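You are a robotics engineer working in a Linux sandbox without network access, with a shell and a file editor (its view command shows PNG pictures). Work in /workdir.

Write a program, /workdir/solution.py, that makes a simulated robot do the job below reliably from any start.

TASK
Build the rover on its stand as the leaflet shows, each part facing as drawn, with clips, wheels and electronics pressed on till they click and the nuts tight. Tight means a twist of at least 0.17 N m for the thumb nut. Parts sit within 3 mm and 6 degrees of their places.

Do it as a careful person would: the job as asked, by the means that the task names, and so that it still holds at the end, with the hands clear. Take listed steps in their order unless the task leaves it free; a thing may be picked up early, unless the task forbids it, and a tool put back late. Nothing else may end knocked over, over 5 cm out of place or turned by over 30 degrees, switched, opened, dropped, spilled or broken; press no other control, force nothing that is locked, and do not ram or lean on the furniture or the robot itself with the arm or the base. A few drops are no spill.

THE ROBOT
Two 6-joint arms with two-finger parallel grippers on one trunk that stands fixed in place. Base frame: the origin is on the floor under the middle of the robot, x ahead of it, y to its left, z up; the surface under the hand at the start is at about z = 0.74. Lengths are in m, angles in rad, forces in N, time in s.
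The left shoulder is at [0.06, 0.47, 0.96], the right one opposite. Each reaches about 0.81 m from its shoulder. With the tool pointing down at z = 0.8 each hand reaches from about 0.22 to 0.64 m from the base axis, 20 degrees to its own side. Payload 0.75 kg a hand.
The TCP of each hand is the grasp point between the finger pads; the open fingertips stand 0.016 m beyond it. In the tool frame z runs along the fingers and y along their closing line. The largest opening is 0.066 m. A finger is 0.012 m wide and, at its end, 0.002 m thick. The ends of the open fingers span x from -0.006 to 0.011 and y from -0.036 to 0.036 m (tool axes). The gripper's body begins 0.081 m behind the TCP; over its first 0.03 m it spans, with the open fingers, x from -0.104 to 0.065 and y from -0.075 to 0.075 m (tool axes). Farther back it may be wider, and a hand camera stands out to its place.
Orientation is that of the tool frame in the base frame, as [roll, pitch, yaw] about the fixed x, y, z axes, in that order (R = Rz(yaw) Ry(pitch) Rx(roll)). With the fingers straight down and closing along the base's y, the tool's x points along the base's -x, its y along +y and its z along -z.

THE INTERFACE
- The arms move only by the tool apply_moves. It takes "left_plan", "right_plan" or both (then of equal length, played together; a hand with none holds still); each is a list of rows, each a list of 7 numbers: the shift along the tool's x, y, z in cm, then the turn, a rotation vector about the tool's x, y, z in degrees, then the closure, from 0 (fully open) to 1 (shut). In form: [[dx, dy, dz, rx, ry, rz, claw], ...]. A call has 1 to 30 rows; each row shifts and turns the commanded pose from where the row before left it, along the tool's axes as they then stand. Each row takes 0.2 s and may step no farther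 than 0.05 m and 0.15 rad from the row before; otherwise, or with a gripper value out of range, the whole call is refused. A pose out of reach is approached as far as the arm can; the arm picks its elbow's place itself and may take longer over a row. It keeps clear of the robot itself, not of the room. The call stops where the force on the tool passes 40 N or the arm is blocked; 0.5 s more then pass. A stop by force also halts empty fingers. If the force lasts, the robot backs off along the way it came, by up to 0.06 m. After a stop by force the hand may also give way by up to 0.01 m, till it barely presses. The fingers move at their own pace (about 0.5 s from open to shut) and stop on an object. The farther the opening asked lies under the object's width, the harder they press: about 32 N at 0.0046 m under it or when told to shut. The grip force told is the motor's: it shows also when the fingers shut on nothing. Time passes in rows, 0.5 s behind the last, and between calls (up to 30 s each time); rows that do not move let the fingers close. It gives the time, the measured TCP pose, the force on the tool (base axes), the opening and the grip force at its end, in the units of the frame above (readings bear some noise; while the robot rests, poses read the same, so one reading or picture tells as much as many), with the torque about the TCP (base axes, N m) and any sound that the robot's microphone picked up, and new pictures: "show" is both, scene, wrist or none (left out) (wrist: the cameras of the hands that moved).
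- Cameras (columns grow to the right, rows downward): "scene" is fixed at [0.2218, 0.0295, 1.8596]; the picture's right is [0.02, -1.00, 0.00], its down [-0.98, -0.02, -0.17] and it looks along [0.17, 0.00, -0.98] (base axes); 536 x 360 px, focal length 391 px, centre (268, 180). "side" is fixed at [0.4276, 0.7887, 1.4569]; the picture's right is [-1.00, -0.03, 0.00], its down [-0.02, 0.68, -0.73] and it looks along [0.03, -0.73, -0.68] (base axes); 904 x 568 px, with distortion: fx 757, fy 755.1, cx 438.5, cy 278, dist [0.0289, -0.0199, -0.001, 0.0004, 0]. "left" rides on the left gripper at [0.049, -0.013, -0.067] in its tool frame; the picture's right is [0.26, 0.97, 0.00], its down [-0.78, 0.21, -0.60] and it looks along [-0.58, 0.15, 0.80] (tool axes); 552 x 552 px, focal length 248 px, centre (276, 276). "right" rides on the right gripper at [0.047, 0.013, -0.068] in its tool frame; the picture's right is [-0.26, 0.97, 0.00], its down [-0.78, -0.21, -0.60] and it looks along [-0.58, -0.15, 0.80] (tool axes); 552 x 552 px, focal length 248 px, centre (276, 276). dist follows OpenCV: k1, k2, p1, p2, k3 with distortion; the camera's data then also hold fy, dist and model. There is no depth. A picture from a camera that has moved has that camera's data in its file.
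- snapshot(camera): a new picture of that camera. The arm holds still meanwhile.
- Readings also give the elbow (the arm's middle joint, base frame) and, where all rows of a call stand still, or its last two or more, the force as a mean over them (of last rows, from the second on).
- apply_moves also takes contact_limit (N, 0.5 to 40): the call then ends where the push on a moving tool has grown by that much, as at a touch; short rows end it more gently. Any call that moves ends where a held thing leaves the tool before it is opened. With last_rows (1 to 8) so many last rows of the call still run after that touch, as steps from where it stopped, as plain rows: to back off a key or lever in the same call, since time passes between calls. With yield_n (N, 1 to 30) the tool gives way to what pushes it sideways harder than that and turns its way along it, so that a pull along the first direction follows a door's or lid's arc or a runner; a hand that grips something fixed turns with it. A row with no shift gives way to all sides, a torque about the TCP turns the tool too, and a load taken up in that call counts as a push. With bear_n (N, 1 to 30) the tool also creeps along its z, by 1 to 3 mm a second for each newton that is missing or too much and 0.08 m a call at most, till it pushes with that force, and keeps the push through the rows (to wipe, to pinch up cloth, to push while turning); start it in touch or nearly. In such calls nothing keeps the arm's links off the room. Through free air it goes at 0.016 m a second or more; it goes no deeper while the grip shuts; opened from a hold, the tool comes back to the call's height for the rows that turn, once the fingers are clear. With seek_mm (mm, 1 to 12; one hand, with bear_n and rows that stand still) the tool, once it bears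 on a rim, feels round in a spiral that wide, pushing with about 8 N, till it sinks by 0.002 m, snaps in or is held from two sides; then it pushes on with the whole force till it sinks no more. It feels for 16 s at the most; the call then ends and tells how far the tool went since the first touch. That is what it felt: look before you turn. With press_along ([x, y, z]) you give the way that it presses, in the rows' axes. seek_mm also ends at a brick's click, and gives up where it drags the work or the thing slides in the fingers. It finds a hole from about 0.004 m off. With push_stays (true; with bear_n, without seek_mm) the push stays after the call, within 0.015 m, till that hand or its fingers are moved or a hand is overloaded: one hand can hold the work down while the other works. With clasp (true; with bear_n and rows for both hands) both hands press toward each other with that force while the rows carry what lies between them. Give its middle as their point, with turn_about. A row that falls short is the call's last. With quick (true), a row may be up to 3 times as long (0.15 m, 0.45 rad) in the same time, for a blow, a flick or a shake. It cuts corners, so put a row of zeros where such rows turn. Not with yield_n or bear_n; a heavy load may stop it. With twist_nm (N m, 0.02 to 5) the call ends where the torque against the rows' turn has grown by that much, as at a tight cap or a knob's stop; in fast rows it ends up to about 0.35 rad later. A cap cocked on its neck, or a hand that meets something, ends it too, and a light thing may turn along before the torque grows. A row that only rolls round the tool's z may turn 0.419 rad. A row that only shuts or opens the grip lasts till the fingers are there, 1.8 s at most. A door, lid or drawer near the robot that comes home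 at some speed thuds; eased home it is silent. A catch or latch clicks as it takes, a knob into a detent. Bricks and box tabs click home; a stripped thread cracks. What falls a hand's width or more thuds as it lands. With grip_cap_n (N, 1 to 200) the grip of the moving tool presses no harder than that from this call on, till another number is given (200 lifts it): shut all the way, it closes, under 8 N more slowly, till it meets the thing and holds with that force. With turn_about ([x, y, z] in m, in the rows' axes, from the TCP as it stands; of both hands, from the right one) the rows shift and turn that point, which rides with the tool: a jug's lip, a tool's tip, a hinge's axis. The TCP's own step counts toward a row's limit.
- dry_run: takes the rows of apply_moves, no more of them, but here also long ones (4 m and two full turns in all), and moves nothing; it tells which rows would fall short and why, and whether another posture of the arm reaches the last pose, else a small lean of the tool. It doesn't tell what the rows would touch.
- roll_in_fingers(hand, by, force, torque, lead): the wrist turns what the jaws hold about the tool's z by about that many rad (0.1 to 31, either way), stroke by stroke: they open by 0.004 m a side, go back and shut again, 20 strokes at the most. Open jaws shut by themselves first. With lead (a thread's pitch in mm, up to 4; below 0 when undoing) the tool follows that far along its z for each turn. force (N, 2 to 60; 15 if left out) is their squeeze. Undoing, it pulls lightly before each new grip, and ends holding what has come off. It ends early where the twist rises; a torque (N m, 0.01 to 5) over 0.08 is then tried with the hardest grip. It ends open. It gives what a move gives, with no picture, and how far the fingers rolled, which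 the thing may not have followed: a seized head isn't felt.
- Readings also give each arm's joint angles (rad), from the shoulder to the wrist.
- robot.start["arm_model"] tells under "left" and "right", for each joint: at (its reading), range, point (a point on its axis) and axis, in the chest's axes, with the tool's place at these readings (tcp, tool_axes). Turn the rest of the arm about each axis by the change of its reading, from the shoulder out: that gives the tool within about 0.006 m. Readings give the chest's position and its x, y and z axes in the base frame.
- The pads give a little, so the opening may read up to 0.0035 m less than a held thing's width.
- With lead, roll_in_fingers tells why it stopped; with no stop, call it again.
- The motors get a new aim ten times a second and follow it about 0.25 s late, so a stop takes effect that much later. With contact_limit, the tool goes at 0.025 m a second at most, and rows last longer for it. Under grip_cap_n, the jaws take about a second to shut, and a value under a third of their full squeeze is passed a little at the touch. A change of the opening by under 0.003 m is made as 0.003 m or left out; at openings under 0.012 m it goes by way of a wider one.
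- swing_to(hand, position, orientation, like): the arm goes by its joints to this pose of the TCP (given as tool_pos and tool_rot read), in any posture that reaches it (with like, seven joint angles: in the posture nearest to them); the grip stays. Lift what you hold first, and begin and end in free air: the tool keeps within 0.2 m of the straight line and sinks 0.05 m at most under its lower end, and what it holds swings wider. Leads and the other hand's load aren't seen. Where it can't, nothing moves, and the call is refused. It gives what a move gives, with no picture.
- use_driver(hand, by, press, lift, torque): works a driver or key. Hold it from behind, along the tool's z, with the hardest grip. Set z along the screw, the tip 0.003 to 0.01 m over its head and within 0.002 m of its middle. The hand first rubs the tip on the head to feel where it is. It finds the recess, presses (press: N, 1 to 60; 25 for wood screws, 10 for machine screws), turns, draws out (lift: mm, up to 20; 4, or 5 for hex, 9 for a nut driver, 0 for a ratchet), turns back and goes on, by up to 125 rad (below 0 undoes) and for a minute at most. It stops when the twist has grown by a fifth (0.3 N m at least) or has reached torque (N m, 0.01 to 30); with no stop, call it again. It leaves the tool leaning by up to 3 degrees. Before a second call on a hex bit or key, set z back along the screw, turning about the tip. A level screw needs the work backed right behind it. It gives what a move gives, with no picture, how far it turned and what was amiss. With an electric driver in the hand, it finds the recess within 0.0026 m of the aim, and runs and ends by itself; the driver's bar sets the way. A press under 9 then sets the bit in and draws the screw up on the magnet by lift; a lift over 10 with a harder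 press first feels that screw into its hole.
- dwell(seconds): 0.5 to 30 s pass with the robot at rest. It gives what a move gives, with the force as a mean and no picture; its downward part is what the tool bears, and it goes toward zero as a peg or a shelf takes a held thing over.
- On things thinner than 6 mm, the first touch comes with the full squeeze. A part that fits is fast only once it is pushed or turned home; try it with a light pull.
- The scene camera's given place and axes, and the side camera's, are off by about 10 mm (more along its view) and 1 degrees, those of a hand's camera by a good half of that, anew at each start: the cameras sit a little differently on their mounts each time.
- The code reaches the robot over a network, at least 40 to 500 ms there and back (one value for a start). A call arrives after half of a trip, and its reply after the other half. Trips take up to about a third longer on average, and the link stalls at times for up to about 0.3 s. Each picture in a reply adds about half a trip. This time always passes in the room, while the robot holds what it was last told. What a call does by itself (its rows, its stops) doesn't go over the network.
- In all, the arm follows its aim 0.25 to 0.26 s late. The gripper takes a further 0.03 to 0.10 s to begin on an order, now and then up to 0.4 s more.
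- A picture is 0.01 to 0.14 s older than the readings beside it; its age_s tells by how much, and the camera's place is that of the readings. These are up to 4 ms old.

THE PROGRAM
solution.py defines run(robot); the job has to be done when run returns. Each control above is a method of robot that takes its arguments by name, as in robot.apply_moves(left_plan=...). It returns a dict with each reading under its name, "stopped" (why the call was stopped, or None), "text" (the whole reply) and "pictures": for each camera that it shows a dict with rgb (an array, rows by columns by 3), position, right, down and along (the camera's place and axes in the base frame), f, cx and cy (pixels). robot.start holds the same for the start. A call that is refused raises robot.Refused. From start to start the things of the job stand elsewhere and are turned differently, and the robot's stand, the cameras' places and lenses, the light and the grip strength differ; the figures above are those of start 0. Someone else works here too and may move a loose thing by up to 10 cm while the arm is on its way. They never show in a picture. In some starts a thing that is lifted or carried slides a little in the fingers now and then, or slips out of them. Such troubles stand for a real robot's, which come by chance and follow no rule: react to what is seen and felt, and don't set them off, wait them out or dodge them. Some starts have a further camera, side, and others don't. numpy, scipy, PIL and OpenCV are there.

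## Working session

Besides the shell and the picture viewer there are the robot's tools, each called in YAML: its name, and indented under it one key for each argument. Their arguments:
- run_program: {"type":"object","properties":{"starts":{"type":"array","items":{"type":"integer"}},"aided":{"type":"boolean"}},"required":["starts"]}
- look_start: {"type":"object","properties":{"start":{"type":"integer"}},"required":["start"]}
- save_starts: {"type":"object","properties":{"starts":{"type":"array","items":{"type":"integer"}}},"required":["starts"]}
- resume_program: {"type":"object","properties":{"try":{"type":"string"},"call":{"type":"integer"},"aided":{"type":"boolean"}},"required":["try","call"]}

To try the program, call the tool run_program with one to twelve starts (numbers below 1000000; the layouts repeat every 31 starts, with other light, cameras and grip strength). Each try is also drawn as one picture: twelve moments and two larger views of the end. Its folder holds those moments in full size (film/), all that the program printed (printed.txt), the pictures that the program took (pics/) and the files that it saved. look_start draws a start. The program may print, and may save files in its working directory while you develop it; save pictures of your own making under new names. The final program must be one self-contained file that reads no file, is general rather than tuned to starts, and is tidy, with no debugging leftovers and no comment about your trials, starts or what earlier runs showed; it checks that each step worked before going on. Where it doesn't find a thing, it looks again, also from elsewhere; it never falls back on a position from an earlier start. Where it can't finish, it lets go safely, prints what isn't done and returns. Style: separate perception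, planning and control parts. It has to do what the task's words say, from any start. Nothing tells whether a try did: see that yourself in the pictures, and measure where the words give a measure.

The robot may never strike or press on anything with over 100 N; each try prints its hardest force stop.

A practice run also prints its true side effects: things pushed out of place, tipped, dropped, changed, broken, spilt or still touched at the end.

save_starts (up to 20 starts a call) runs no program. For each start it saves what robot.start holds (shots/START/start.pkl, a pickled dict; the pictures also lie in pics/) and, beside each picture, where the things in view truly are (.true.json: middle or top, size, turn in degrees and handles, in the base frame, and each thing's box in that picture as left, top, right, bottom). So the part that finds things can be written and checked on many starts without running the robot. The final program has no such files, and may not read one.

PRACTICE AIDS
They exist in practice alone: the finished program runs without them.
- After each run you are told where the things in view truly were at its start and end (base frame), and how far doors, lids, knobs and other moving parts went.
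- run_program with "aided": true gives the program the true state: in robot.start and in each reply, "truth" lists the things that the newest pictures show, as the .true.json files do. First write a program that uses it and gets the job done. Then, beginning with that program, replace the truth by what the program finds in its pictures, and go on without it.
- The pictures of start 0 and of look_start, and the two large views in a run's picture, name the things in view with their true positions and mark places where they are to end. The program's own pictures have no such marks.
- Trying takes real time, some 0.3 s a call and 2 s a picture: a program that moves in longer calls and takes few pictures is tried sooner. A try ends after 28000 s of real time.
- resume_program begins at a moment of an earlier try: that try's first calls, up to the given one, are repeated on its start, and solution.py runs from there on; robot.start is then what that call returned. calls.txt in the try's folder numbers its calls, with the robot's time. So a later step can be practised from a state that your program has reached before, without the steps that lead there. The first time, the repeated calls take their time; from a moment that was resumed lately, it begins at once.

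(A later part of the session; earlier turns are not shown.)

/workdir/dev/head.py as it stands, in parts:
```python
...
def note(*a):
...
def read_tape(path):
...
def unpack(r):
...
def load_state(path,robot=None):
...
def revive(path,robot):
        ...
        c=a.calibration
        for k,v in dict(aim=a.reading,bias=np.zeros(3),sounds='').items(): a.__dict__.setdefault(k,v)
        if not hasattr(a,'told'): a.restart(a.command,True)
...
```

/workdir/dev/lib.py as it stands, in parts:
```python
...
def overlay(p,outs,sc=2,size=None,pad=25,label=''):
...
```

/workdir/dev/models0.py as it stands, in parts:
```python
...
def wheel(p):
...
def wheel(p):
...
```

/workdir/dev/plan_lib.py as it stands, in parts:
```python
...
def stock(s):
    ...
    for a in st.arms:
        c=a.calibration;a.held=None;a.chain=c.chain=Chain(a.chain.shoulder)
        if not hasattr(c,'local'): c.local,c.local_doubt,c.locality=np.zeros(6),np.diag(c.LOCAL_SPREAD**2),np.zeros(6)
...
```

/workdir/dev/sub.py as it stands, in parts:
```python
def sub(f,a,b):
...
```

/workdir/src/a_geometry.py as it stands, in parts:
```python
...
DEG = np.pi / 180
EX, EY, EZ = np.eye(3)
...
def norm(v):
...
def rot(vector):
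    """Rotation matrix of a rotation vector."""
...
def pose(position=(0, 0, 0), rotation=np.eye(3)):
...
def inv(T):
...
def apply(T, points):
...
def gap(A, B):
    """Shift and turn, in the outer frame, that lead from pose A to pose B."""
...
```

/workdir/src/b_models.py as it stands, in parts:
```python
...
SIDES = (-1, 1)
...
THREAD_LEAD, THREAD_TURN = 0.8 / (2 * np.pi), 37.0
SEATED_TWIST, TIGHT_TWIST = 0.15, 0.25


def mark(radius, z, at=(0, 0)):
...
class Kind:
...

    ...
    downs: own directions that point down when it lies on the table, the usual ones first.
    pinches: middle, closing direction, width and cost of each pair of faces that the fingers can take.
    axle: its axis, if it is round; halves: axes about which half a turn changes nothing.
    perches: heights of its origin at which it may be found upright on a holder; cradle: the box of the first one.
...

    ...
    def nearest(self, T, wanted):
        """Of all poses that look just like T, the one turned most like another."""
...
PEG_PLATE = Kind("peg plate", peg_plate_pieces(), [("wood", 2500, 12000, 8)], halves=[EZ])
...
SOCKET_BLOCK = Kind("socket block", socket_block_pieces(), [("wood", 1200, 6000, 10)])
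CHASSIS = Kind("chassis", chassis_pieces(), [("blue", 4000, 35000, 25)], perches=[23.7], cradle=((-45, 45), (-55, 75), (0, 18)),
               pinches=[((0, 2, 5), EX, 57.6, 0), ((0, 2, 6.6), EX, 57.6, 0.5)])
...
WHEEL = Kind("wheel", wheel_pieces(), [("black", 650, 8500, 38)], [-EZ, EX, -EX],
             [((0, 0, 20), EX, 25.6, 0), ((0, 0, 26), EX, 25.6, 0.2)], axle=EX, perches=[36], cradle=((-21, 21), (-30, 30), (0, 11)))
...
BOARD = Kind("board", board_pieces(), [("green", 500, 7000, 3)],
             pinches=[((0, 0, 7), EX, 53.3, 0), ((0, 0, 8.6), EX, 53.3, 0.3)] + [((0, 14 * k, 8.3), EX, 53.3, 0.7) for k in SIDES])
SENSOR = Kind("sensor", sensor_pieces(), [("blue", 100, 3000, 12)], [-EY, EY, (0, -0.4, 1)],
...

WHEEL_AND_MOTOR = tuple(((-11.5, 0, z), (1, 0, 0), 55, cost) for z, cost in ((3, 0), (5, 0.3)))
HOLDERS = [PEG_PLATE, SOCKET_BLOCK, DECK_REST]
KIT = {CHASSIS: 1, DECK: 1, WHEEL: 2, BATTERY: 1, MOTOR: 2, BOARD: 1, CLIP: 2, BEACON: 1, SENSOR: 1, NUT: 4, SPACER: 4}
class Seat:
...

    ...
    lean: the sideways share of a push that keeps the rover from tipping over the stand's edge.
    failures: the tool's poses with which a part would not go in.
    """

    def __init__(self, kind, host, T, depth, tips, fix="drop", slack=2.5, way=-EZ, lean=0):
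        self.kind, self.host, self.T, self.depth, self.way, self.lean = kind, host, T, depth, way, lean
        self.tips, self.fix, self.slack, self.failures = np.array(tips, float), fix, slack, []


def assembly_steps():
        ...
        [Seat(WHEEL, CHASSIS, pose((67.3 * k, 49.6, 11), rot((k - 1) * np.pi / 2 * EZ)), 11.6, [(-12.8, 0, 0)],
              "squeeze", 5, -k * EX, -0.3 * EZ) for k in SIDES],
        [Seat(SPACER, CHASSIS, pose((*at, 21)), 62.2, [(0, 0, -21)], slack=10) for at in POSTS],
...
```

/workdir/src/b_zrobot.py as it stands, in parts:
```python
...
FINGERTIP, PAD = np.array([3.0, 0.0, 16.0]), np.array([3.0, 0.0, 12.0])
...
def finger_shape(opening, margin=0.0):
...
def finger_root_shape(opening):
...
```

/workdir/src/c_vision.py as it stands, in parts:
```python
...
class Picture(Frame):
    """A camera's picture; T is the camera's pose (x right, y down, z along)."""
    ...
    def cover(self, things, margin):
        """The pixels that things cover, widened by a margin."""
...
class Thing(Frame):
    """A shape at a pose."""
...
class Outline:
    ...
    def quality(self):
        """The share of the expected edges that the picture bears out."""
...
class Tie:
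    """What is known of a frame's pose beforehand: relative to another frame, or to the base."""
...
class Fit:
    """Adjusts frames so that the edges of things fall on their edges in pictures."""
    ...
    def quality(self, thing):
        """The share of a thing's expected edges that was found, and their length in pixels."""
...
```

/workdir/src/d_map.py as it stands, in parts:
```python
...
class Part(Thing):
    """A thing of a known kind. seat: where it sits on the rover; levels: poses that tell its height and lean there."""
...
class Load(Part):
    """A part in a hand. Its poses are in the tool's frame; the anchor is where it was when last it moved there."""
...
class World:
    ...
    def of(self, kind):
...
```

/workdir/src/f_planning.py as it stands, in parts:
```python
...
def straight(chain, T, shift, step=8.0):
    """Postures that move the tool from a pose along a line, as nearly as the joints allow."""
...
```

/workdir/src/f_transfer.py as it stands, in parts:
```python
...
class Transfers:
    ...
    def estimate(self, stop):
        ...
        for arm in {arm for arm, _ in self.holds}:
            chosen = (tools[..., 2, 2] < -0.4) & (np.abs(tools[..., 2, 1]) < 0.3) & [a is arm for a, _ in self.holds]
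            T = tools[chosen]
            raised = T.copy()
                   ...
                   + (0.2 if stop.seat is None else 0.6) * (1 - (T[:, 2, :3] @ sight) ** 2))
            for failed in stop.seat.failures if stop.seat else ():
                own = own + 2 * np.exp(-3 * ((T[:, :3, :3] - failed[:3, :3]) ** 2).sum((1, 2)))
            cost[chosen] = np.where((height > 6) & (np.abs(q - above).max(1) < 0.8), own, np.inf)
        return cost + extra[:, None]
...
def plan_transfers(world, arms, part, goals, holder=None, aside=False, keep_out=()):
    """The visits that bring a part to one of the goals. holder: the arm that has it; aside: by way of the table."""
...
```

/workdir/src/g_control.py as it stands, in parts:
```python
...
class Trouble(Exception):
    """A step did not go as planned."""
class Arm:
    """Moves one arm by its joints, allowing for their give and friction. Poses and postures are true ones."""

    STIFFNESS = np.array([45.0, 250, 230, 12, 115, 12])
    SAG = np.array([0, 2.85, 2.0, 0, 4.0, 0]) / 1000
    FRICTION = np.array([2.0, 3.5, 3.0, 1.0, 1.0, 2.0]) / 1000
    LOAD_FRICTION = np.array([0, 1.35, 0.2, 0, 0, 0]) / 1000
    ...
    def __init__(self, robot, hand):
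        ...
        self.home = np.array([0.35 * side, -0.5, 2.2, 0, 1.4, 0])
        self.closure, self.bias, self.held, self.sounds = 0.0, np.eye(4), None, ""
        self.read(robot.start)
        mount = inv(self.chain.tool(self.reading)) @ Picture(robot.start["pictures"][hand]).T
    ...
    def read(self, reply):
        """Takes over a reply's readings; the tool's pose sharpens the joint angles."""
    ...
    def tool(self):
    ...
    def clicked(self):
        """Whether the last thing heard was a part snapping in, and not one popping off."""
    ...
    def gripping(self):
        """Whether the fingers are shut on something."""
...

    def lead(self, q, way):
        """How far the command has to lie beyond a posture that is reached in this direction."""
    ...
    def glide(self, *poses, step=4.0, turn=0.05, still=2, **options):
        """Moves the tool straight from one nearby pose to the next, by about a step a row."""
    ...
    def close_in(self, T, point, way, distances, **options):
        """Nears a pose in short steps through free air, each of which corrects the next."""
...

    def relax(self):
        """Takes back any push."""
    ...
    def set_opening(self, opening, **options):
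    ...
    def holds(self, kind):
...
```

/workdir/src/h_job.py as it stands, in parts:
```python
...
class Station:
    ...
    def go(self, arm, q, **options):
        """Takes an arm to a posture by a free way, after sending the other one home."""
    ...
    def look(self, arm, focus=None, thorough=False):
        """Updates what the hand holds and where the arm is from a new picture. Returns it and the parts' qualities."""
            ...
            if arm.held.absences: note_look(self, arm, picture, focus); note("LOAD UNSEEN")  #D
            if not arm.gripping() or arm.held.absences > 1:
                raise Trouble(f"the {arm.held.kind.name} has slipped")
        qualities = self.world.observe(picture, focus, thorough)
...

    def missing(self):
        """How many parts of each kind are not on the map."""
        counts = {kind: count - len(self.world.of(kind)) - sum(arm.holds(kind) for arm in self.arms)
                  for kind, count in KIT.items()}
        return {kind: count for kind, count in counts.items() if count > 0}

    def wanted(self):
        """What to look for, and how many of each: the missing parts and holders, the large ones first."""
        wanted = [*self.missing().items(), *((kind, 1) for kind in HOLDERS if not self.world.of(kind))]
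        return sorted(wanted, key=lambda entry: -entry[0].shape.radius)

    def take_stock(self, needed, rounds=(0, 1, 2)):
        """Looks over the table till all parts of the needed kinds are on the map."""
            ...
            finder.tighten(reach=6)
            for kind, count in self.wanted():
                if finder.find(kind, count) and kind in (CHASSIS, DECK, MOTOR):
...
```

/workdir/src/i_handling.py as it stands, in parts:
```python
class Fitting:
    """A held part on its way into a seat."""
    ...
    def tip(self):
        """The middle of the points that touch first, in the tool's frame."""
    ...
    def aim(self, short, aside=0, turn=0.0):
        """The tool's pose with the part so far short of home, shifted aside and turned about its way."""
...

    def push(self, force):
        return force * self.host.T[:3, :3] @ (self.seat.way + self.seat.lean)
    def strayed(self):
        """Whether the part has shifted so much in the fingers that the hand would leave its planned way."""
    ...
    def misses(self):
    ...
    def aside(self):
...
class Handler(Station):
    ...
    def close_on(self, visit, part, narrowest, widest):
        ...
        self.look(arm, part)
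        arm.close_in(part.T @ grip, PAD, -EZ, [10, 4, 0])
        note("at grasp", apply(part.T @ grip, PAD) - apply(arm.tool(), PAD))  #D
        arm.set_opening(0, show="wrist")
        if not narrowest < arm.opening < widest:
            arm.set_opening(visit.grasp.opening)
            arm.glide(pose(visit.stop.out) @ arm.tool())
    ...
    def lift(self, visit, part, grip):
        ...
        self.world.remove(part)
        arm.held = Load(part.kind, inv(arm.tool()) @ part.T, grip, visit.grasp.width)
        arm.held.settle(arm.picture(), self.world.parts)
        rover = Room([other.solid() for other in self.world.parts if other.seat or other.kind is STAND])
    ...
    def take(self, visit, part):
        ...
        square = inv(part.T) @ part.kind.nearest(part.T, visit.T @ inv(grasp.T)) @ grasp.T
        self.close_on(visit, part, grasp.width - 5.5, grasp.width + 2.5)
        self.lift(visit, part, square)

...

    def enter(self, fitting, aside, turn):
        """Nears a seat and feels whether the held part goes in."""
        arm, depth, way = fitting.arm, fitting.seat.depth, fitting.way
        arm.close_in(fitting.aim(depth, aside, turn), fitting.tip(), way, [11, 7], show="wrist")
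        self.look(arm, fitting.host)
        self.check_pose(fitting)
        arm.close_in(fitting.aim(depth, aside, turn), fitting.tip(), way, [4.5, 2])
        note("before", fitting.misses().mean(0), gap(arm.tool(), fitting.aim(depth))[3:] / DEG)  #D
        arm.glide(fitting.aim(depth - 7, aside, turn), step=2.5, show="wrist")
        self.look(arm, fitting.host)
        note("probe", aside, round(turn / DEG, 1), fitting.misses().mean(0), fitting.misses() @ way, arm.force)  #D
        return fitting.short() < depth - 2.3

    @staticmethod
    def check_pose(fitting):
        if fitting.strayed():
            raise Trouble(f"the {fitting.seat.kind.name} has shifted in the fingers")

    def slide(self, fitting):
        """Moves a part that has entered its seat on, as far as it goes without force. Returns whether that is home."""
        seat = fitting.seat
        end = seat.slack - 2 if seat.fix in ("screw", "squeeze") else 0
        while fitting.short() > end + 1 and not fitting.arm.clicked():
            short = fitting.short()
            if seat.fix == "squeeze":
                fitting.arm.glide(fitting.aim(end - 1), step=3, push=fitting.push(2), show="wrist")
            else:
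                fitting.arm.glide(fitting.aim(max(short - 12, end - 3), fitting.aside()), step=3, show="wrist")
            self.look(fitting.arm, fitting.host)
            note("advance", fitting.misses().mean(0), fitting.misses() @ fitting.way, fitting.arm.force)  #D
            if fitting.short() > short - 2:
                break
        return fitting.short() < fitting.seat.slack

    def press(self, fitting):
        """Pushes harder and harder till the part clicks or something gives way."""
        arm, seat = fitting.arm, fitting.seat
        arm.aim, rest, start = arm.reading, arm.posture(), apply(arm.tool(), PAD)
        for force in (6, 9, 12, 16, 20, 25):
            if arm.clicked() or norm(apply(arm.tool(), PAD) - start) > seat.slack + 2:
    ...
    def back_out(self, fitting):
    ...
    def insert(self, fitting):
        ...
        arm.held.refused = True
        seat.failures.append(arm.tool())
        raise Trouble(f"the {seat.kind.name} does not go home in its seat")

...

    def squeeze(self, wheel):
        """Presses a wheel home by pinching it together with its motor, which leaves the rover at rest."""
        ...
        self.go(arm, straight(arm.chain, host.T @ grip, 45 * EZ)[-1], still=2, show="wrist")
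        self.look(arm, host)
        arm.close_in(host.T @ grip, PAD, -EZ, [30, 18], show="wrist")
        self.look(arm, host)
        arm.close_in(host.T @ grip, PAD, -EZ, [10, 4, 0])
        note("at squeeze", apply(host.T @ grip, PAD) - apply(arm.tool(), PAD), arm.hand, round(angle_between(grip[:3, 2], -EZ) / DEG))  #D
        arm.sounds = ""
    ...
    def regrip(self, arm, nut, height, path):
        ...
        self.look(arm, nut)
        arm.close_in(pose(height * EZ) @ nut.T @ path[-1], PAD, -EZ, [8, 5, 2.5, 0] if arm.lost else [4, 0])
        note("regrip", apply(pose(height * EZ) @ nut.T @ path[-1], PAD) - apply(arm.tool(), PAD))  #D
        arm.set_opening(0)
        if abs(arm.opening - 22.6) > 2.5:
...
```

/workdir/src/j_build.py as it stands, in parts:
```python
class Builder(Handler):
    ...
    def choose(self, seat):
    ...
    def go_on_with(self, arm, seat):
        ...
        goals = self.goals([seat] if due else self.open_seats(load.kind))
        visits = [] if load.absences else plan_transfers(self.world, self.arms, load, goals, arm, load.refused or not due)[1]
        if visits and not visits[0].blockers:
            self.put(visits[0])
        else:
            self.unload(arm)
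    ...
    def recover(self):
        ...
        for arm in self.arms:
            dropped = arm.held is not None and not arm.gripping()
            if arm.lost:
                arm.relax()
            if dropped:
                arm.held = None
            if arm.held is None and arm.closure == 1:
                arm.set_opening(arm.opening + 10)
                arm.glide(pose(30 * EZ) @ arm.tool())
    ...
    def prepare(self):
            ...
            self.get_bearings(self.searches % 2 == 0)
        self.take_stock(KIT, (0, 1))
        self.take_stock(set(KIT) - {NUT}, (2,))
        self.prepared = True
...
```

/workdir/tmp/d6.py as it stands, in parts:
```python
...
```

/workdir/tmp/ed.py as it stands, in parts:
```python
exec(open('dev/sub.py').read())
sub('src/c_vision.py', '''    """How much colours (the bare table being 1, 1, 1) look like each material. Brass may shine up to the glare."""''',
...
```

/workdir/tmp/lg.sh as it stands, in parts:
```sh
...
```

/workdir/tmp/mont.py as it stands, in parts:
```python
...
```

```bash
cd /workdir && cp -r src tmp/src040 && python3 - <<'E'
exec(open('dev/sub.py').read())
M,T,C,H,J,S,D='src/b_models.py','src/f_transfer.py','src/g_control.py','src/i_handling.py','src/j_build.py','src/h_job.py','src/d_map.py'
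# models
sub(M,'SEATED_TWIST, TIGHT_TWIST = 0.15, 0.25\n','SEATED_TWIST, TIGHT_TWIST = 0.15, 0.25\nCARRY_ONLY = 1.5\n')
sub(M,'''    pinches: middle, closing direction, width and cost of each pair of faces that the fingers can take.
''','''    pinches: middle, closing direction, width and cost of each pair of faces that the fingers can take;
        those that cost CARRY_ONLY or more are no good for putting it into a seat.
''')
sub(M,'''             pinches=[((0, 0, 7), EX, 53.3, 0), ((0, 0, 8.6), EX, 53.3, 0.3)] + [((0, 14 * k, 8.3), EX, 53.3, 0.7) for k in SIDES])''',
'''             pinches=[((0, 0, 7), EX, 53.3, 0), ((0, 0, 8.6), EX, 53.3, 0.3), ((0, 27, 8), EX, 14.2, 2)]
             + [((0, 14 * k, 8.3), EX, 53.3, 0.7) for k in SIDES] + [((24 * k, 0, 7.5), EY, 44, 2.5) for k in SIDES])''')
sub(M,'''WHEEL_AND_MOTOR = tuple(((-11.5, 0, z), (1, 0, 0), 55, cost) for z, cost in ((3, 0), (5, 0.3)))''',
'''WHEEL_AND_MOTOR = tuple(((-11.5, 0, z), (np.cos(slant), 0, -np.sin(slant)), 55, cost)
                        for z, slant, cost in ((3, 0, 0), (5, 0, 0.3), (8, 0, 1), (8, 8 * DEG, 1.4)))''')
sub(M,'''    failures: the tool's poses with which a part would not go in.
''','')
sub(M,'''        self.tips, self.fix, self.slack, self.failures = np.array(tips, float), fix, slack, []''','''        self.tips, self.fix, self.slack = np.array(tips, float), fix, slack''')
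sub(M,'''              "squeeze", 5, -k * EX, -0.3 * EZ) for k in SIDES],''','''              "squeeze", 5, -k * EX) for k in SIDES],''')
# planner
sub(T,'''            chosen = (tools[..., 2, 2] < -0.4) & (np.abs(tools[..., 2, 1]) < 0.3) & [a is arm for a, _ in self.holds]
''','''            usable = [a is arm and (grasp.cost < CARRY_ONLY or not stop.seat) for a, grasp in self.holds]
            chosen = (tools[..., 2, 2] < -0.4) & (np.abs(tools[..., 2, 1]) < 0.3) & usable
''')
sub(T,'''            for failed in stop.seat.failures if stop.seat else ():
                own = own + 2 * np.exp(-3 * ((T[:, :3, :3] - failed[:3, :3]) ** 2).sum((1, 2)))
''','''            for failed in arm.failures:
                own = own + 2 * np.exp(-(((T - failed) * [1.7, 1.7, 1.7, 0.025]) ** 2).sum((1, 2)))
''')
# control
sub(C,'''    """Moves one arm by its joints, allowing for their give and friction. Poses and postures are true ones."""
''','''    """Moves one arm by its joints, allowing for their give and friction. Poses and postures are true ones.

    failures: the tool's poses in which a grasp or a fitting went wrong.
    """
''')
sub(C,'''        self.closure, self.bias, self.held, self.sounds = 0.0, np.eye(4), None, ""
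''','''        self.closure, self.bias, self.held, self.sounds, self.failures = 0.0, np.eye(4), None, "", []
''')
sub(C,'''    def relax(self):''','''    def reach_in(self, T, distances):
        """Lowers the open fingers into a pose. If something keeps them from it, they rise again."""
        self.close_in(T, PAD, -EZ, distances)
        note("reached", apply(T, PAD) - apply(self.tool(), PAD))  #D
        if norm(apply(T, PAD) - apply(self.tool(), PAD)) > 6:
            self.failures.append(T)
            self.relax()
            self.glide(pose(30 * EZ) @ self.tool())
            raise Trouble("the open fingers meet something")

    def relax(self):''')
sub(C,'''    def lead(self, q, way):''','''    def slipped(self):
        """Whether the fingers no longer have their load by the faces by which they lifted it."""
        return not self.gripping() or abs(self.opening - self.held.width) > 4

    def lead(self, q, way):''')
# handling
sub(H,'''        arm.close_in(part.T @ grip, PAD, -EZ, [10, 4, 0])
        note("at grasp", apply(part.T @ grip, PAD) - apply(arm.tool(), PAD))  #D
        arm.set_opening(0, show="wrist")
        if not narrowest < arm.opening < widest:
''','''        arm.reach_in(part.T @ grip, [10, 4, 0])
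        arm.set_opening(0, show="wrist")
        if not narrowest < arm.opening < widest:
            arm.failures.append(arm.tool())
''')
sub(H,'''        arm.held = Load(part.kind, inv(arm.tool()) @ part.T, grip, visit.grasp.width)
''','''        arm.held = Load(part.kind, inv(arm.tool()) @ part.T, grip, arm.opening + 1)
        arm.held.refused = visit.grasp.cost >= CARRY_ONLY
''')
sub(H,'''        self.close_on(visit, part, grasp.width - 5.5, grasp.width + 2.5)
''','''        widest = max(width for _, axis, width, _ in part.kind.pinches if abs(axis @ grasp.T[:3, 1]) > 0.9 and width < grasp.opening)
        self.close_on(visit, part, grasp.width - 5.5, widest + 2.5)
''')
sub(H,'''        seat.failures.append(arm.tool())
''','''        arm.failures.append(fitting.planned)
''')
sub(H,'''        arm.close_in(pose(height * EZ) @ nut.T @ path[-1], PAD, -EZ, [8, 5, 2.5, 0] if arm.lost else [4, 0])
        note("regrip", apply(pose(height * EZ) @ nut.T @ path[-1], PAD) - apply(arm.tool(), PAD))  #D
''','''        arm.reach_in(pose(height * EZ) @ nut.T @ path[-1], [8, 5, 2.5, 0] if arm.lost else [4, 0])
''')
sub(S,'''            if not arm.gripping() or arm.held.absences > 1:
''','''            if arm.slipped() or arm.held.absences > 1:
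''')
sub(J,'''        visits = [] if load.absences else plan_transfers(self.world, self.arms, load, goals, arm, load.refused or not due)[1]
''','''        visits = []
        if not load.absences and not arm.slipped():
            visits = plan_transfers(self.world, self.arms, load, goals, arm, load.refused or not due)[1]
''')
sub(J,'''            dropped = arm.held is not None and not arm.gripping()
            if arm.lost:
                arm.relax()
''','''            if arm.lost:
                arm.relax()
            if arm.held:
                arm.set_opening(0)
            dropped = arm.held is not None and not arm.gripping()
''')
sub(J,'''        self.take_stock(KIT, (0, 1))
''','''        self.take_stock([*KIT, PEG_PLATE, SOCKET_BLOCK], (0, 1))
''')
sub(S,'''    def missing(self):
        """How many parts of each kind are not on the map."""
        counts = {kind: count - len(self.world.of(kind)) - sum(arm.holds(kind) for arm in self.arms)
                  for kind, count in KIT.items()}
        return {kind: count for kind, count in counts.items() if count > 0}

    def wanted(self):
        """What to look for, and how many of each: the missing parts and holders, the large ones first."""
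        wanted = [*self.missing().items(), *((kind, 1) for kind in HOLDERS if not self.world.of(kind))]
        return sorted(wanted, key=lambda entry: -entry[0].shape.radius)
''','''    def missing(self):
        """How many parts and holders of each kind are not on the map, the large ones first."""
        counts = {kind: KIT.get(kind, 1) - len(self.world.of(kind)) - sum(arm.holds(kind) for arm in self.arms)
                  for kind in sorted([*KIT, *HOLDERS], key=lambda kind: -kind.shape.radius)}
        return {kind: count for kind, count in counts.items() if count > 0}
''')
E
sed -i 's/self.wanted():/self.missing().items():/' src/h_job.py; grep -n "wanted()" src/*.py dev/*.py tmp/d6.py; sed -i "s/for k,v in dict(aim=a.reading,bias=np.zeros(3),sounds='')/for k,v in dict(aim=a.reading,bias=np.zeros(3),sounds='',failures=[])/" dev/head.py; sed -i 's/c=a.calibration;a.held=None;/c=a.calibration;a.held=None;a.failures=[];/' dev/plan_lib.py; grep -n "\.width" src/*.py
```

```text
dev/refind.py:23:        st.survey=lambda n:pics;st.take_stock(list(KIT)+HOLDERS,(k,));out.append([f'{k.name}{c}' for k,c in st.wanted()])
src/d_map.py:126:        self.anchor, self.pinch, self.across, self.width = self.T, apply(grip, PAD), grip[:3, 1], width
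src/f_transfer.py:14:        self.T, self.width, self.cost = T, width, cost
src/f_transfer.py:231:        holds.insert(0, (holder, Grasp(inv(part.T), part.width, 0)))
src/f_transfer.py:245:    note("plan", part.kind.name, round(float(cost), 1), *[f"| {v.arm.hand[0]} w{v.grasp.width:.0f} {v.stop.T[:3, 3].round()} tilt {angle_between(v.T[:3, 2], -EZ) / DEG:.0f} {[b.kind.name for b in v.blockers] or ''}" for v in visits])  #D
src/g_control.py:68:        return not self.gripping() or abs(self.opening - self.held.width) > 4
src/i_handling.py:99:        self.close_on(visit, part, grasp.width - 5.5, widest + 2.5)
```

```bash
cd /workdir && sed -i 's/for k,c in st.wanted()/for k,c in st.missing().items()/' dev/refind.py && (timeout 500 python3 tmp/d5.py 2>&1 | cut -c1-150 | tr -d "'" ) 
```

```text
31 381 [probe 4.3, advance 1.66] [q0.27 14.1 z-2.1 r0.4, q0.26 12.1 z-0.5 r1.2, q0.16 3.3 z1.0 r-1.1]
31 450 [probe 5.15, advance -12.85] [q0.07 14.6 z0.9 r0.4, q0.25 -0.2 z-0.7 r2.3, q0.25 2.4 z1.7 r1.7]
32 375 [probe 6.2, advance 1.2] [q0.74 2.4 z-0.8 r1.5, q0.75 2.3 z-0.3 r2.0, q0.80 2.3 z-0.6 r2.2]
32 426 [probe 8.58, advance 1.74] [q0.78 1.9 z0.7 r1.2, q0.71 1.7 z0.4 r1.6, q0.74 1.7 z0.1 r1.6]
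38 297 [probe 8.77, advance 1.2] [q0.77 2.0 z0.6 r2.0, q0.62 1.9 z0.7 r2.2, q0.66 1.9 z0.1 r2.3]
38 327 [probe 6.28, advance 1.27] [q0.90 1.8 z0.5 r2.0, q0.77 1.8 z0.5 r2.1, q0.79 1.8 z0.1 r2.1]
44 327 [probe 9.11, advance 1.48] [q0.74 2.1 z0.8 r2.0, q0.70 1.4 z3.5 r1.8, q0.67 1.3 z1.4 r2.0]
44 356 [probe 9.16, advance 2.58] [q0.74 2.8 z1.6 r1.8, q0.56 3.3 z-1.0 r1.9, q0.54 3.2 z-1.0 r2.1]
48 336 [probe 6.3, advance 1.] [q0.75 1.7 z0.3 r1.3, q0.74 1.3 z0.6 r2.0, q0.66 2.1 z-0.9 r0.6]
48 380 [probe 6.32, advance 2.04] [q0.74 2.3 z0.5 r1.8, q0.80 1.9 z0.2 r2.0, q0.64 1.9 z-0.1 r2.1]
55 286 [probe 8.23, advance 1.35] [q0.81 0.9 z3.0 r3.0, q0.62 1.3 z4.5 r2.7, q0.65 1.6 z0.6 r3.1]
55 334 [probe 8.09, advance 1.12] [q0.82 1.6 z2.7 r1.8, q0.91 2.2 z0.0 r1.9, q0.86 2.2 z0.1 r1.9]
56 281 [probe 8.52, advance 1.23] [q0.75 0.8 z2.0 r2.2, q0.63 1.2 z0.7 r1.7, q0.61 1.4 z0.0 r1.4]
56 319 [probe 5.88, advance 1.66] [q0.84 2.7 z1.2 r1.4, q0.65 2.7 z-0.7 r1.5, q0.62 2.3 z-0.2 r1.5]
58 297 [probe 7.89, advance 1.01] [q0.75 1.0 z1.6 r2.7, q0.62 1.7 z0.3 r2.0, q0.60 2.0 z-0.1 r1.5]
58 340 [probe 9.21, advance 1.42] [q0.89 1.9 z1.0 r1.6, q0.63 1.5 z0.3 r1.9, q0.60 1.8 z-0.4 r1.5]
59 282 [probe 4.58, advance 1.7] [q0.70 2.6 z-0.8 r0.7, q0.66 2.0 z0.0 r1.7, q0.65 2.3 z-0.6 r1.1]
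59 313 [probe 8.7, advance 1.41] [q0.73 1.5 z0.4 r0.4, q0.72 0.7 z1.0 r1.3, q0.76 0.8 z0.0 r1.2]
60 317 [probe 8.33, advance 2.42] [q0.72 2.3 z1.1 r0.9, q0.73 1.8 z1.5 r1.1, q0.80 1.9 z0.6 r0.9]
60 346 [probe 9.24, advance 1.88] [q0.77 2.0 z1.1 r1.0, q0.72 1.6 z1.0 r1.3, q0.79 1.6 z0.6 r1.0]
52 328 [probe 8.74, advance 1.34] [q0.68 1.4 z1.1 r1.1, q0.63 0.2 z5.9 r2.0, q0.66 1.3 z0.3 r1.4]
52 368 [probe 9.22, advance 1.73] [q0.92 2.3 z0.7 r1.2, q0.77 1.8 z0.5 r1.7, q0.66 2.0 z-0.2 r1.0]
```

```bash
cd /workdir && cat > tmp/d9.py <<'E'
exec(open('/workdir/dev/lib.py').read())
out=[]
for run in sorted(glob.glob('runs/040_start*')):
    cur={}
    with open(run+'/tape.pkl','rb') as f:
      while True:
        try: n,name,k,r=pickle.load(f)
        except Exception: break
        for h in ('left','right'):
            if h+'_plan' in k:
                c=k[h+'_plan'][-1][6];w=r[h+'_width']*1000
                if c==1: cur.setdefault(h,[n]).append(w)
                elif h in cur:
                    v=cur.pop(h);a=np.array(v[1:]);out.append((a[0]-a.min(),a.max()-a[0],run[-2:],v[0],a[0]))
out.sort(reverse=True);print(len(out),[(round(a,1),r,n,round(w,1)) for a,b,r,n,w in out[:14]]);print(max(o[1] for o in out))
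E
python3 tmp/d9.py
```

```text
1132 [(np.float64(22.4), '56', 592, np.float64(22.4)), (np.float64(22.0), '61', 95, np.float64(44.4)), (np.float64(0.6), '59', 706, np.float64(23.0)), (np.float64(0.6), '55', 1182, np.float64(23.0)), (np.float64(0.6), '55', 931, np.float64(23.0)), (np.float64(0.6), '44', 940, np.float64(22.8)), (np.float64(0.6), '44', 607, np.float64(22.8)), (np.float64(0.6), '44', 598, np.float64(22.8)), (np.float64(0.6), '44', 582, np.float64(22.8)), (np.float64(0.6), '38', 1034, np.float64(23.0)), (np.float64(0.6), '38', 676, np.float64(23.0)), (np.float64(0.6), '38', 634, np.float64(23.0)), (np.float64(0.6), '48', 1399, np.float64(22.9)), (np.float64(0.6), '48', 1381, np.float64(22.9))]
0.6000000000000014
```

```bash
cd /workdir && python3 tmp/lk.py 40:31 370,371,374,376,378 "(60,60,500,500,0.9,3)" 2>&1 | tail -3; python3 - <<'E'
exec(open('/workdir/dev/lib.py').read())
t={x[0]:x for x in read_tape('runs/040_start31/tape.pkl')}
for n in range(369,377):
    r=t[n][3];print(n,np.array(r['left_tool_pos'])*1000,round(r['left_width']*1000,1),r['left_ft_force'],len(t[n][2].get('left_plan',[])),r.get('heard'))
E
```

```text
369 [569.3 178.6 826.3] 25.0 [-11.2, 8.0, 0.8] 3 None
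370 [570.3 169.9 826.4] 25.0 [-11.5, 8.2, 0.7] 6 None
371 [570.1 167.  826.1] 25.0 [-2.0, 0.5, 2.7] 11 None
372 [570.2 167.1 826. ] 25.0 [1.5, -0.7, -0.4] 2 None
373 [570.3 167.2 826.1] 37.0 [2.3, -0.6, -1.1] 2 None
374 [570.6 168.5 861.1] 37.0 [0.4, -2.0, -5.6] 12 None
375 [571.2 168.8 862.5] 65.9 [1.9, -1.6, -4.6] 2 None
376 [566.  155.1 855.5] 65.9 [2.2, -0.9, 4.0] 11 None
```

View /workdir/tmp/a.png

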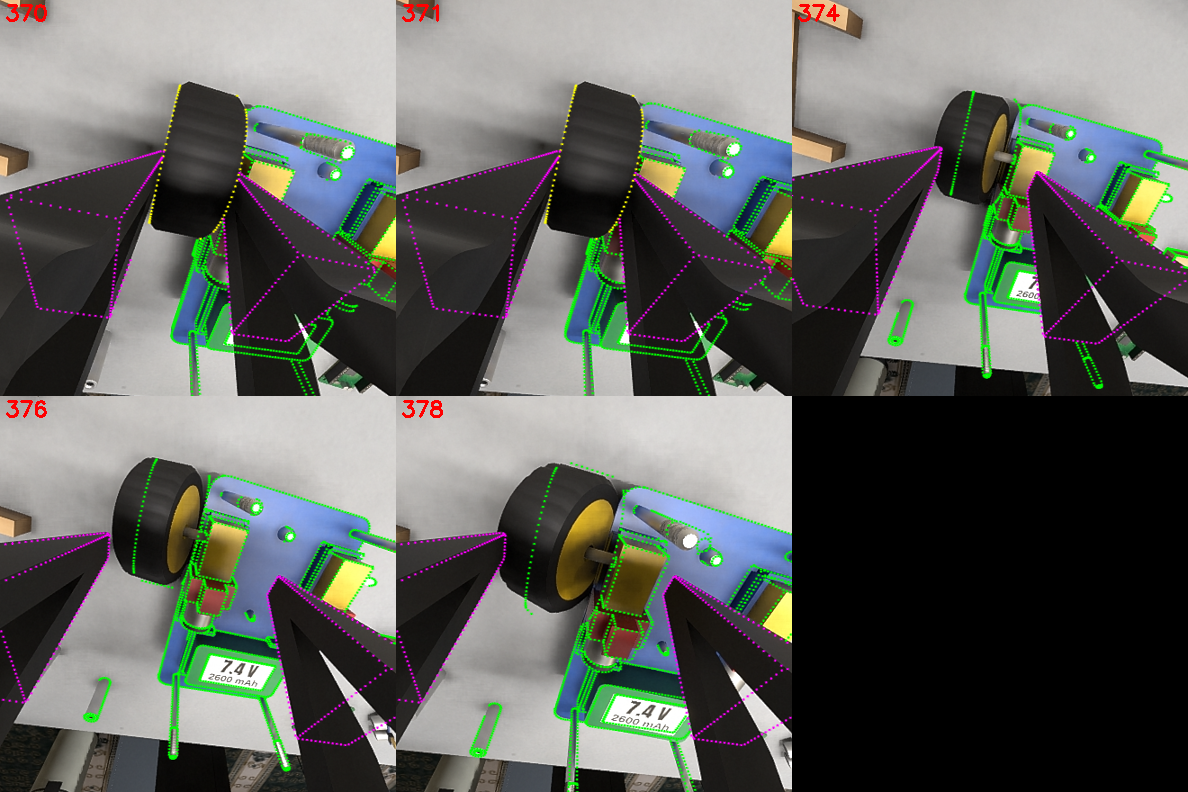

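```bash
cd /workdir && cat > tmp/d10.py <<'E'
exec(open('/workdir/dev/lib.py').read())
run='runs/040_start31';tape={t[0]:t for t in read_tape(run+'/tape.pkl')};ims=[]
for k in (374,376,378):
    T,ff,cen,hand,op,mount,things,held=load_state(f'{run}/looks/{k}.pkl');p=Picture(list(unpack(tape[k][3])['pictures'].values())[0]);p.T=T
    p.hidden=p.cover([Thing(finger_shape(op,0.7),T@inv(mount)),Thing(finger_root_shape(op),T@inv(mount))],3)
    ch=[t for t in things if t.kind is CHASSIS][0];tip=apply(T@inv(mount),PAD)
    w=min([t for t in things if t.kind is WHEEL],key=lambda t:norm(t.T[:3,3]-tip));side=np.sign((inv(ch.T)@w.T)[0,3])
    home=ch.T@pose((67.3*side,49.6,11),rot((side-1)*np.pi/2*EZ));res=[]
    for d in range(2,15,4):
        t=Part(WHEEL,home@pose(d*EX));f=Fit([(p,t)],[Tie(t,3,6*DEG)],[x for x in things if x is not w]).run(12,400);q=f.quality(t)[0];res.append((q,gap(np.eye(4),inv(home)@WHEEL.nearest(t.T,home))*[1,1,1,57,57,57],f))
        print(k,d,round(q,2),res[-1][1])
    ims.append(overlay(p,max(res,key=lambda e:e[0])[2].outlines,size=390))
cv2.imwrite('tmp/a.png',np.hstack(ims))
E
python3 tmp/d10.py
```

```text
374 2 0.17 [ 2.99  0.55  1.56 -0.   -0.23  4.7 ]
374 6 0.17 [ 6.39 -0.89  1.2  -0.   -4.55 -1.47]
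374 10 0.56 [ 7.84  2.99 -2.72  0.   14.07  3.03]
374 14 0.46 [11.04  5.   -0.65  0.    7.15  0.12]
376 2 0.24 [-1.35 -0.18  0.44  0.    7.58  0.  ]
376 6 0.31 [  7.79   0.02  -1.64  -0.   -11.37  -2.66]
376 10 0.65 [ 5.41  0.24 -3.13  0.   18.79  3.2 ]
376 14 0.48 [11.65  5.5  -4.84  0.    4.97  1.63]
378 2 0.14 [ 1.92  0.25 -0.13 -0.    0.98  2.96]
378 6 0.17 [ 6.19 -0.18  4.89  0.   -1.65 -2.63]
378 10 0.1 [ 9.18  2.34 -0.95 -0.    2.75  3.64]
378 14 0.37 [12.14  4.68 -0.29  0.    7.02 -3.6 ]
```

View /workdir/tmp/a.png

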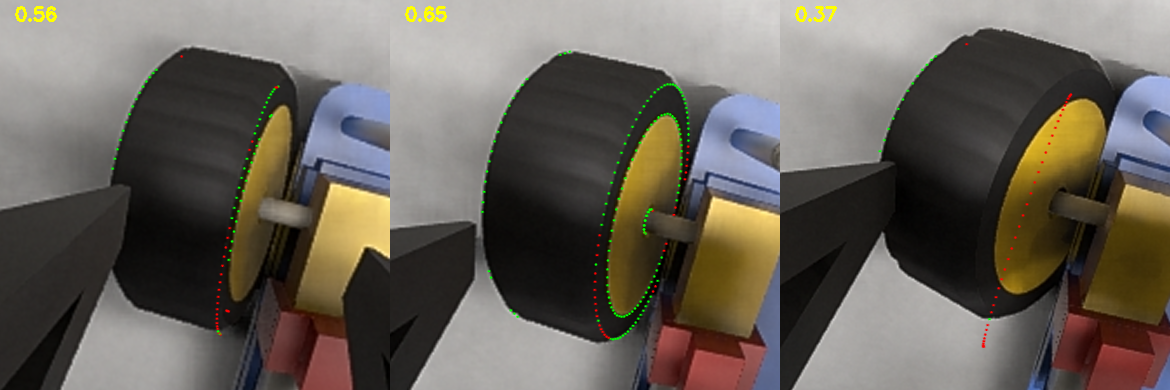

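```bash
cd /workdir && python3 - <<'E'
exec(open('dev/sub.py').read())
M,T,C,H,J,S,D='src/b_models.py','src/f_transfer.py','src/g_control.py','src/i_handling.py','src/j_build.py','src/h_job.py','src/d_map.py'
sub(H,'''        self.look(arm, host)
        arm.close_in(host.T @ grip, PAD, -EZ, [30, 18], show="wrist")
        self.look(arm, host)
        arm.close_in(host.T @ grip, PAD, -EZ, [10, 4, 0])
''','''        outward = pose(self.overhang(arm, wheel) * home.T[:3, 0])
        arm.close_in(outward @ host.T @ grip, PAD, -EZ, [40, 28, 17], show="wrist")
        self.look(arm, host)
        arm.reach_in(host.T @ grip, [16, 10, 4, 0])
''')
sub(H,'''    def squeeze(self, wheel):''','''    def overhang(self, arm, wheel):
        """How much farther than usual a wheel, which may droop, stands out on its shaft."""
        host, others = self.world.of(CHASSIS)[0], [other for other in self.world.parts if other is not wheel]
        picture, results = self.look(arm, host)[0], []
        home = host.T @ wheel.seat.T
        for out, droop in ((2, 0), (6, 0), (10, 0), (6, 16), (10, 12), (10, 24)):
            trial = Part(WHEEL, home @ pose(out * EX, rot(droop * DEG * EY)))
            fit = Fit([(picture, trial)], [Tie(trial, 3, 6 * DEG)], others).run(8, 400)
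            results.append((fit.quality(trial)[0], apply(inv(home) @ trial.T, WHEEL.body.corners)[:, 0].max() - 17))
        quality, overhang = max(results)
        note("overhang", round(quality, 2), round(overhang, 1))  #D
        if quality < 0.35:
            self.confirm(arm, wheel, False)
            raise Trouble("the wheel is hard to make out")
        return max(overhang, 0)

    def squeeze(self, wheel):''')
sub(H,'''    def push(self, force):''','''    def onward(self, start, distance):
        """The tool's pose, turned as at a start, with the tips so much farther along their way than they are now."""
        return pose(apply(self.arm.tool(), self.tip()) + self.way * distance - apply(start, self.tip())) @ start

    def push(self, force):''')
a=open(H).read();i=a.index('    def enter(');j=a.index('    def press(')
a=a[:i]+'''    def enter(self, fitting, aside, turn):
        """Nears a seat and feels whether the held part goes in."""
        arm, depth, way = fitting.arm, fitting.seat.depth, fitting.way
        arm.close_in(fitting.aim(depth, aside, turn), fitting.tip(), way, [11, 7], show="wrist")
        self.look(arm, fitting.host)
        self.check_pose(fitting)
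        arm.close_in(fitting.aim(depth, aside, turn), fitting.tip(), way, [4.5, 2])
        note("before", fitting.misses().mean(0), gap(arm.tool(), fitting.aim(depth))[3:] / DEG)  #D
        if fitting.seat.fix == "squeeze":
            arm.glide(fitting.aim(depth - 3, aside, turn), step=1.5, push=fitting.push(WP[0]), show="wrist")
        else:
            arm.glide(fitting.aim(depth - 7, aside, turn), step=2.5, show="wrist")
        self.look(arm, fitting.host)
        note("probe", aside, round(turn / DEG, 1), fitting.misses().mean(0), fitting.misses() @ way, arm.force)  #D
        return fitting.short() < depth - (1.2 if fitting.seat.fix == "squeeze" else 2.3)

    @staticmethod
    def check_pose(fitting):
        if fitting.strayed():
            raise Trouble(f"the {fitting.seat.kind.name} has shifted in the fingers")

    def slide(self, fitting):
        """Moves a part that has entered its seat on, as far as it goes without force. Returns whether that is home.

        A wheel goes by short steps and a light push, as a long step that is held up would tip the rover.
        """
        arm, seat, start = fitting.arm, fitting.seat, fitting.aim(0)
        end = seat.slack - 2 if seat.fix == "screw" else 1.5 if seat.fix == "squeeze" else 0
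        stride, push = (WP[2], fitting.push(WP[1])) if seat.fix == "squeeze" else (12, None)
        while fitting.short() > end + 1 and norm(fitting.aside()) < 4.5 and not arm.clicked():
            short = fitting.short()
            arm.glide(fitting.onward(start, min(stride, short - end + 3)), step=stride / 4, push=push, show="wrist")
            self.look(arm, fitting.host)
            note("advance", fitting.misses().mean(0), fitting.misses() @ fitting.way, arm.force)  #D
            if fitting.short() > short - stride / 6:
                break
        return fitting.short() < seat.slack

'''+a[j:]
open(H,'w').write(a)
sub(M,'CARRY_ONLY = 1.5\n','CARRY_ONLY = 1.5\nWP = [1.0, 1.5, 3.0]\n')
E
cat > dev/x7.py <<'E'
def trial(st,seat_no):
    seat=st.seats[seat_no];part,visits=st.choose(seat);st.take(visits[0],part);visit=visits[1]
    arm,host=visit.arm,st.world.of(CHASSIS)[0];fitting=Fitting(visit,host);arm.sounds=''
    st.go(arm,straight(arm.chain,fitting.aim(seat.depth+12),10*EZ)[-1],still=2,show='wrist');st.look(arm,host,True)
    R=host.T[:3,:3]
    for wp in ([1.0,1.5,3.0],[0.5,1.0,3.0],[2.0,2.5,2.0]):
        WP[:]=wp
        for y,z in ((0,0),(1,0),(0,1),(-1,0),(0,-1),(0,2),(-2,0),(2,0),(0,-2)):
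            e=st.enter(fitting,R@[0,y,z],0.0);s0=fitting.short();ok=e and st.slide(fitting)
            note('TRIAL',wp,(y,z),round(s0,1),ok,round(fitting.short(),1),R.T@fitting.aside())
            st.back_out(fitting);st.look(arm,host,True)
    WP[:]=[1.0,1.5,3.0]
E
python3 res.py "40_start33:432:8:trial(st,6)" && ./build.sh dev/t_meas.py dev/x7.py tmp/tail.py
```

```text
040_start33 432 1144.0
```

resume_program:
  try: "040_start33"
  call: 432

```text
start 33: the program ran to its end; ended at 1838 s after 301 calls; force stops 0; side effects: none; picture: runs/041_start33/film.png
truly, at the start (base frame, m): rover chassis middle [0.554, 0.132, 0.784], turned -95.0 degrees; upper deck middle [0.569, -0.22, 0.767], turned -70.0 degrees; rover battery middle [0.39, 0.126, 0.75], turned 81.0 degrees; rover motor middle [0.389, 0.022, 0.751], turned 50.0 degrees; rover motor middle [0.395, -0.213, 0.751], turned 156.0 degrees; tall spacer middle [0.315, 0.201, 0.761], turned 96.0 degrees; tall spacer middle [0.544, 0.219, 0.761], turned 2.0 degrees; tall spacer middle [0.42, -0.045, 0.761], turned 111.0 degrees; tall spacer middle [0.348, 0.249, 0.761], turned 154.0 degrees; rover wheel middle [0.413, 0.256, 0.776], turned 166.0 degrees; motor clip middle [0.514, 0.029, 0.748], turned 176.0 degrees; rover wheel middle [0.408, -0.377, 0.776], turned -28.0 degrees; motor clip middle [0.415, -0.131, 0.748], turned 67.0 degrees; thumb nut middle [0.405, -0.45, 0.746], turned 128.0 degrees; thumb nut middle [0.558, -0.125, 0.746], turned -133.0 degrees; thumb nut middle [0.709, -0.429, 0.746], turned -125.0 degrees
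truly, at the end (base frame, m): rover chassis middle [0.524, -0.05, 0.804], turned -90.0 degrees; upper deck middle [0.628, -0.396, 0.756], turned -60.0 degrees; rover battery middle [0.486, -0.05, 0.794], turned 90.0 degrees; rover motor middle [0.55, -0.002, 0.795], turned 90.0 degrees; rover motor middle [0.549, -0.098, 0.795], turned 90.0 degrees; tall spacer middle [0.315, 0.201, 0.761], turned 96.0 degrees; tall spacer middle [0.544, 0.219, 0.761], turned 2.0 degrees; tall spacer middle [0.42, -0.045, 0.761], turned 111.0 degrees; tall spacer middle [0.348, 0.249, 0.761], turned 154.0 degrees; rover wheel middle [0.574, 0.018, 0.794], turned 177.0 degrees; motor clip middle [0.547, -0.011, 0.802], turned 89.0 degrees; rover wheel middle [0.573, -0.118, 0.795], turned 3.0 degrees; motor clip middle [0.546, -0.089, 0.802], turned 90.0 degrees; thumb nut middle [0.405, -0.45, 0.746], turned 128.0 degrees; thumb nut middle [0.465, -0.236, 0.746], turned 15.0 degrees; thumb nut middle [0.709, -0.429, 0.746], turned -125.0 degrees
```

```bash
cd /workdir; tmp/lg.sh 41 | grep -aE "TRIAL|TROUBLE|overhang|squeez|reached|HEARD|misfit|Error|line " | cut -c1-150; tmp/lg.sh 41 | sed -n '/TRIAL/!d;=' | head -0; tmp/lg.sh 41 440 475 | cut -c1-140
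```

```text
[438] reached [ 0.44 -0.04 1.29]
[446] TRIAL [1.0, 1.5, 3.0] (0, 0) 11.0 False 11.0 [0. 1.24 0.47]
[452] TRIAL [1.0, 1.5, 3.0] (1, 0) 11.9 False 11.9 [ 0. 3.61 -0.65]
[458] TRIAL [1.0, 1.5, 3.0] (0, 1) 11.0 False 11.0 [0. 0.79 0.67]
[464] TRIAL [1.0, 1.5, 3.0] (-1, 0) 11.9 False 11.9 [ 0. 0.62 -1.74]
[470] TRIAL [1.0, 1.5, 3.0] (0, -1) 11.9 False 11.9 [ 0. 1.06 -2.78]
[478] TRIAL [1.0, 1.5, 3.0] (0, 2) 6.3 True 2.2 [0. 0.09 2.06]
[484] TRIAL [1.0, 1.5, 3.0] (-2, 0) 10.9 False 10.9 [0. 0.51 0.35]
[490] TRIAL [1.0, 1.5, 3.0] (2, 0) 11.9 False 11.9 [ 0. 3.76 -0.23]
[496] TRIAL [1.0, 1.5, 3.0] (0, -2) 11.9 False 11.9 [ 0. 1.87 -3.94]
[502] TRIAL [0.5, 1.0, 3.0] (0, 0) 11.2 False 11.2 [0. 0.78 0.39]
[508] TRIAL [0.5, 1.0, 3.0] (1, 0) 12.0 False 12.0 [ 0. 2.75 -0.71]
[514] TRIAL [0.5, 1.0, 3.0] (0, 1) 11.0 False 11.0 [0. 1.73 0.56]
[520] TRIAL [0.5, 1.0, 3.0] (-1, 0) 10.9 False 10.9 [ 0. -0.08 0.85]
[526] TRIAL [0.5, 1.0, 3.0] (0, -1) 11.9 False 11.9 [ 0. 1.08 -0.83]
[534] TRIAL [0.5, 1.0, 3.0] (0, 2) 5.9 True 2.0 [0. 0.9 1.75]
[540] TRIAL [0.5, 1.0, 3.0] (-2, 0) 11.9 False 11.9 [-0. -1. -1.34]
[546] TRIAL [0.5, 1.0, 3.0] (2, 0) 11.9 False 11.9 [ 0. 4.4 -1.7]
[552] TRIAL [0.5, 1.0, 3.0] (0, -2) 11.8 False 11.8 [ 0. 1.82 -3.2 ]
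[558] TRIAL [2.0, 2.5, 2.0] (0, 0) 11.1 False 11.1 [0. 0.51 0.26]
[564] TRIAL [2.0, 2.5, 2.0] (1, 0) 11.8 False 11.8 [ 0. 2.89 -2.19]
[573] TRIAL [2.0, 2.5, 2.0] (0, 1) 7.2 True 2.7 [-0. -1.81 2.3 ]
[579] TRIAL [2.0, 2.5, 2.0] (-1, 0) 12.2 False 12.2 [-0. 0.06 -1.22]
[585] TRIAL [2.0, 2.5, 2.0] (0, -1) 12.0 False 12.0 [-0. -0.05 -0.99]
[593] TRIAL [2.0, 2.5, 2.0] (0, 2) 5.0 True 3.0 [-0. -1.81 2.57]
[599] TRIAL [2.0, 2.5, 2.0] (-2, 0) 11.9 False 11.9 [-0. -0.44 -0.82]
[605] TRIAL [2.0, 2.5, 2.0] (2, 0) 11.9 False 11.9 [0. 4.37 0.27]
[611] TRIAL [2.0, 2.5, 2.0] (0, -2) 12.0 False 12.0 [ 0. 1.5 -3.78]
[649] overhang 0.81 -1.8
[656] reached [ 0.15 0.55 -2.07]
[656] at squeeze [ 0.15 0.55 -2.07] left 36
[657] HEARD snap
[657] squeezed [-0.25 1.57 -3.24] 49.0
[659] misfit wheel 1 0.8 [ 0.1 0.53 1.48 -1.36 -0. -0.71]
[666] reached [ 0.22 0.75 -0.17]
[723] overhang 0.76 -0.8
[730] reached [ 0.01 0.39 -0.56]
[730] at squeeze [ 0.01 0.39 -0.56] right 20
[731] HEARD snap
[731] squeezed [ 1.88 -3.31 -0.08] 51.7
[733] misfit wheel 1 0.9 [-1.79 -0.56 0.82 1.31 0. -0.56]
[445] before [ 1.3 -13.21 0.44] [-0.16 -0.01 0.22]
[446] probe [0. 0. 0.] 0.0 [ -1.24 -10.98 -0.46] [10.98] [-7.22 8.26 3.68]
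[446] TRIAL [1.0, 1.5, 3.0] (0, 0) 11.0 False 11.0 [0. 1.24 0.47]
[451] before [ -0.86 -15.11 0.34] [ 0.11 0.01 -0.1 ]
[452] probe [ 1. 0. -0.] 0.0 [ -3.61 -11.88 0.67] [11.88] [-11.75 15.41 2.47]
[452] TRIAL [1.0, 1.5, 3.0] (1, 0) 11.9 False 11.9 [ 0. 3.61 -0.65]
[457] before [ -0.03 -14.07 -0.65] [ 0.17 -0.12 0.07]
[458] probe [0. 0. 1.] 0.0 [ -0.79 -10.96 -0.66] [10.96] [-8.32 10.28 3.57]
[458] TRIAL [1.0, 1.5, 3.0] (0, 1) 11.0 False 11.0 [0. 0.79 0.67]
[463] before [ 2.26 -13.29 1.74] [0.07 0.07 0.13]
[464] probe [-1. -0. 0.] 0.0 [ -0.62 -11.88 1.75] [11.88] [-6.73 8.26 2.29]
[464] TRIAL [1.0, 1.5, 3.0] (-1, 0) 11.9 False 11.9 [ 0. 0.62 -1.74]
[469] before [ -0.37 -13.68 1.3 ] [-0.02 0.06 0.29]
[470] probe [-0. -0. -1.] 0.0 [ -1.06 -11.91 2.79] [11.91] [-6.22 7.91 2.55]
[470] TRIAL [1.0, 1.5, 3.0] (0, -1) 11.9 False 11.9 [ 0. 1.06 -2.78]
[475] before [ 0.26 -12.85 -1.8 ] [0.03 0.1 0.26]
```

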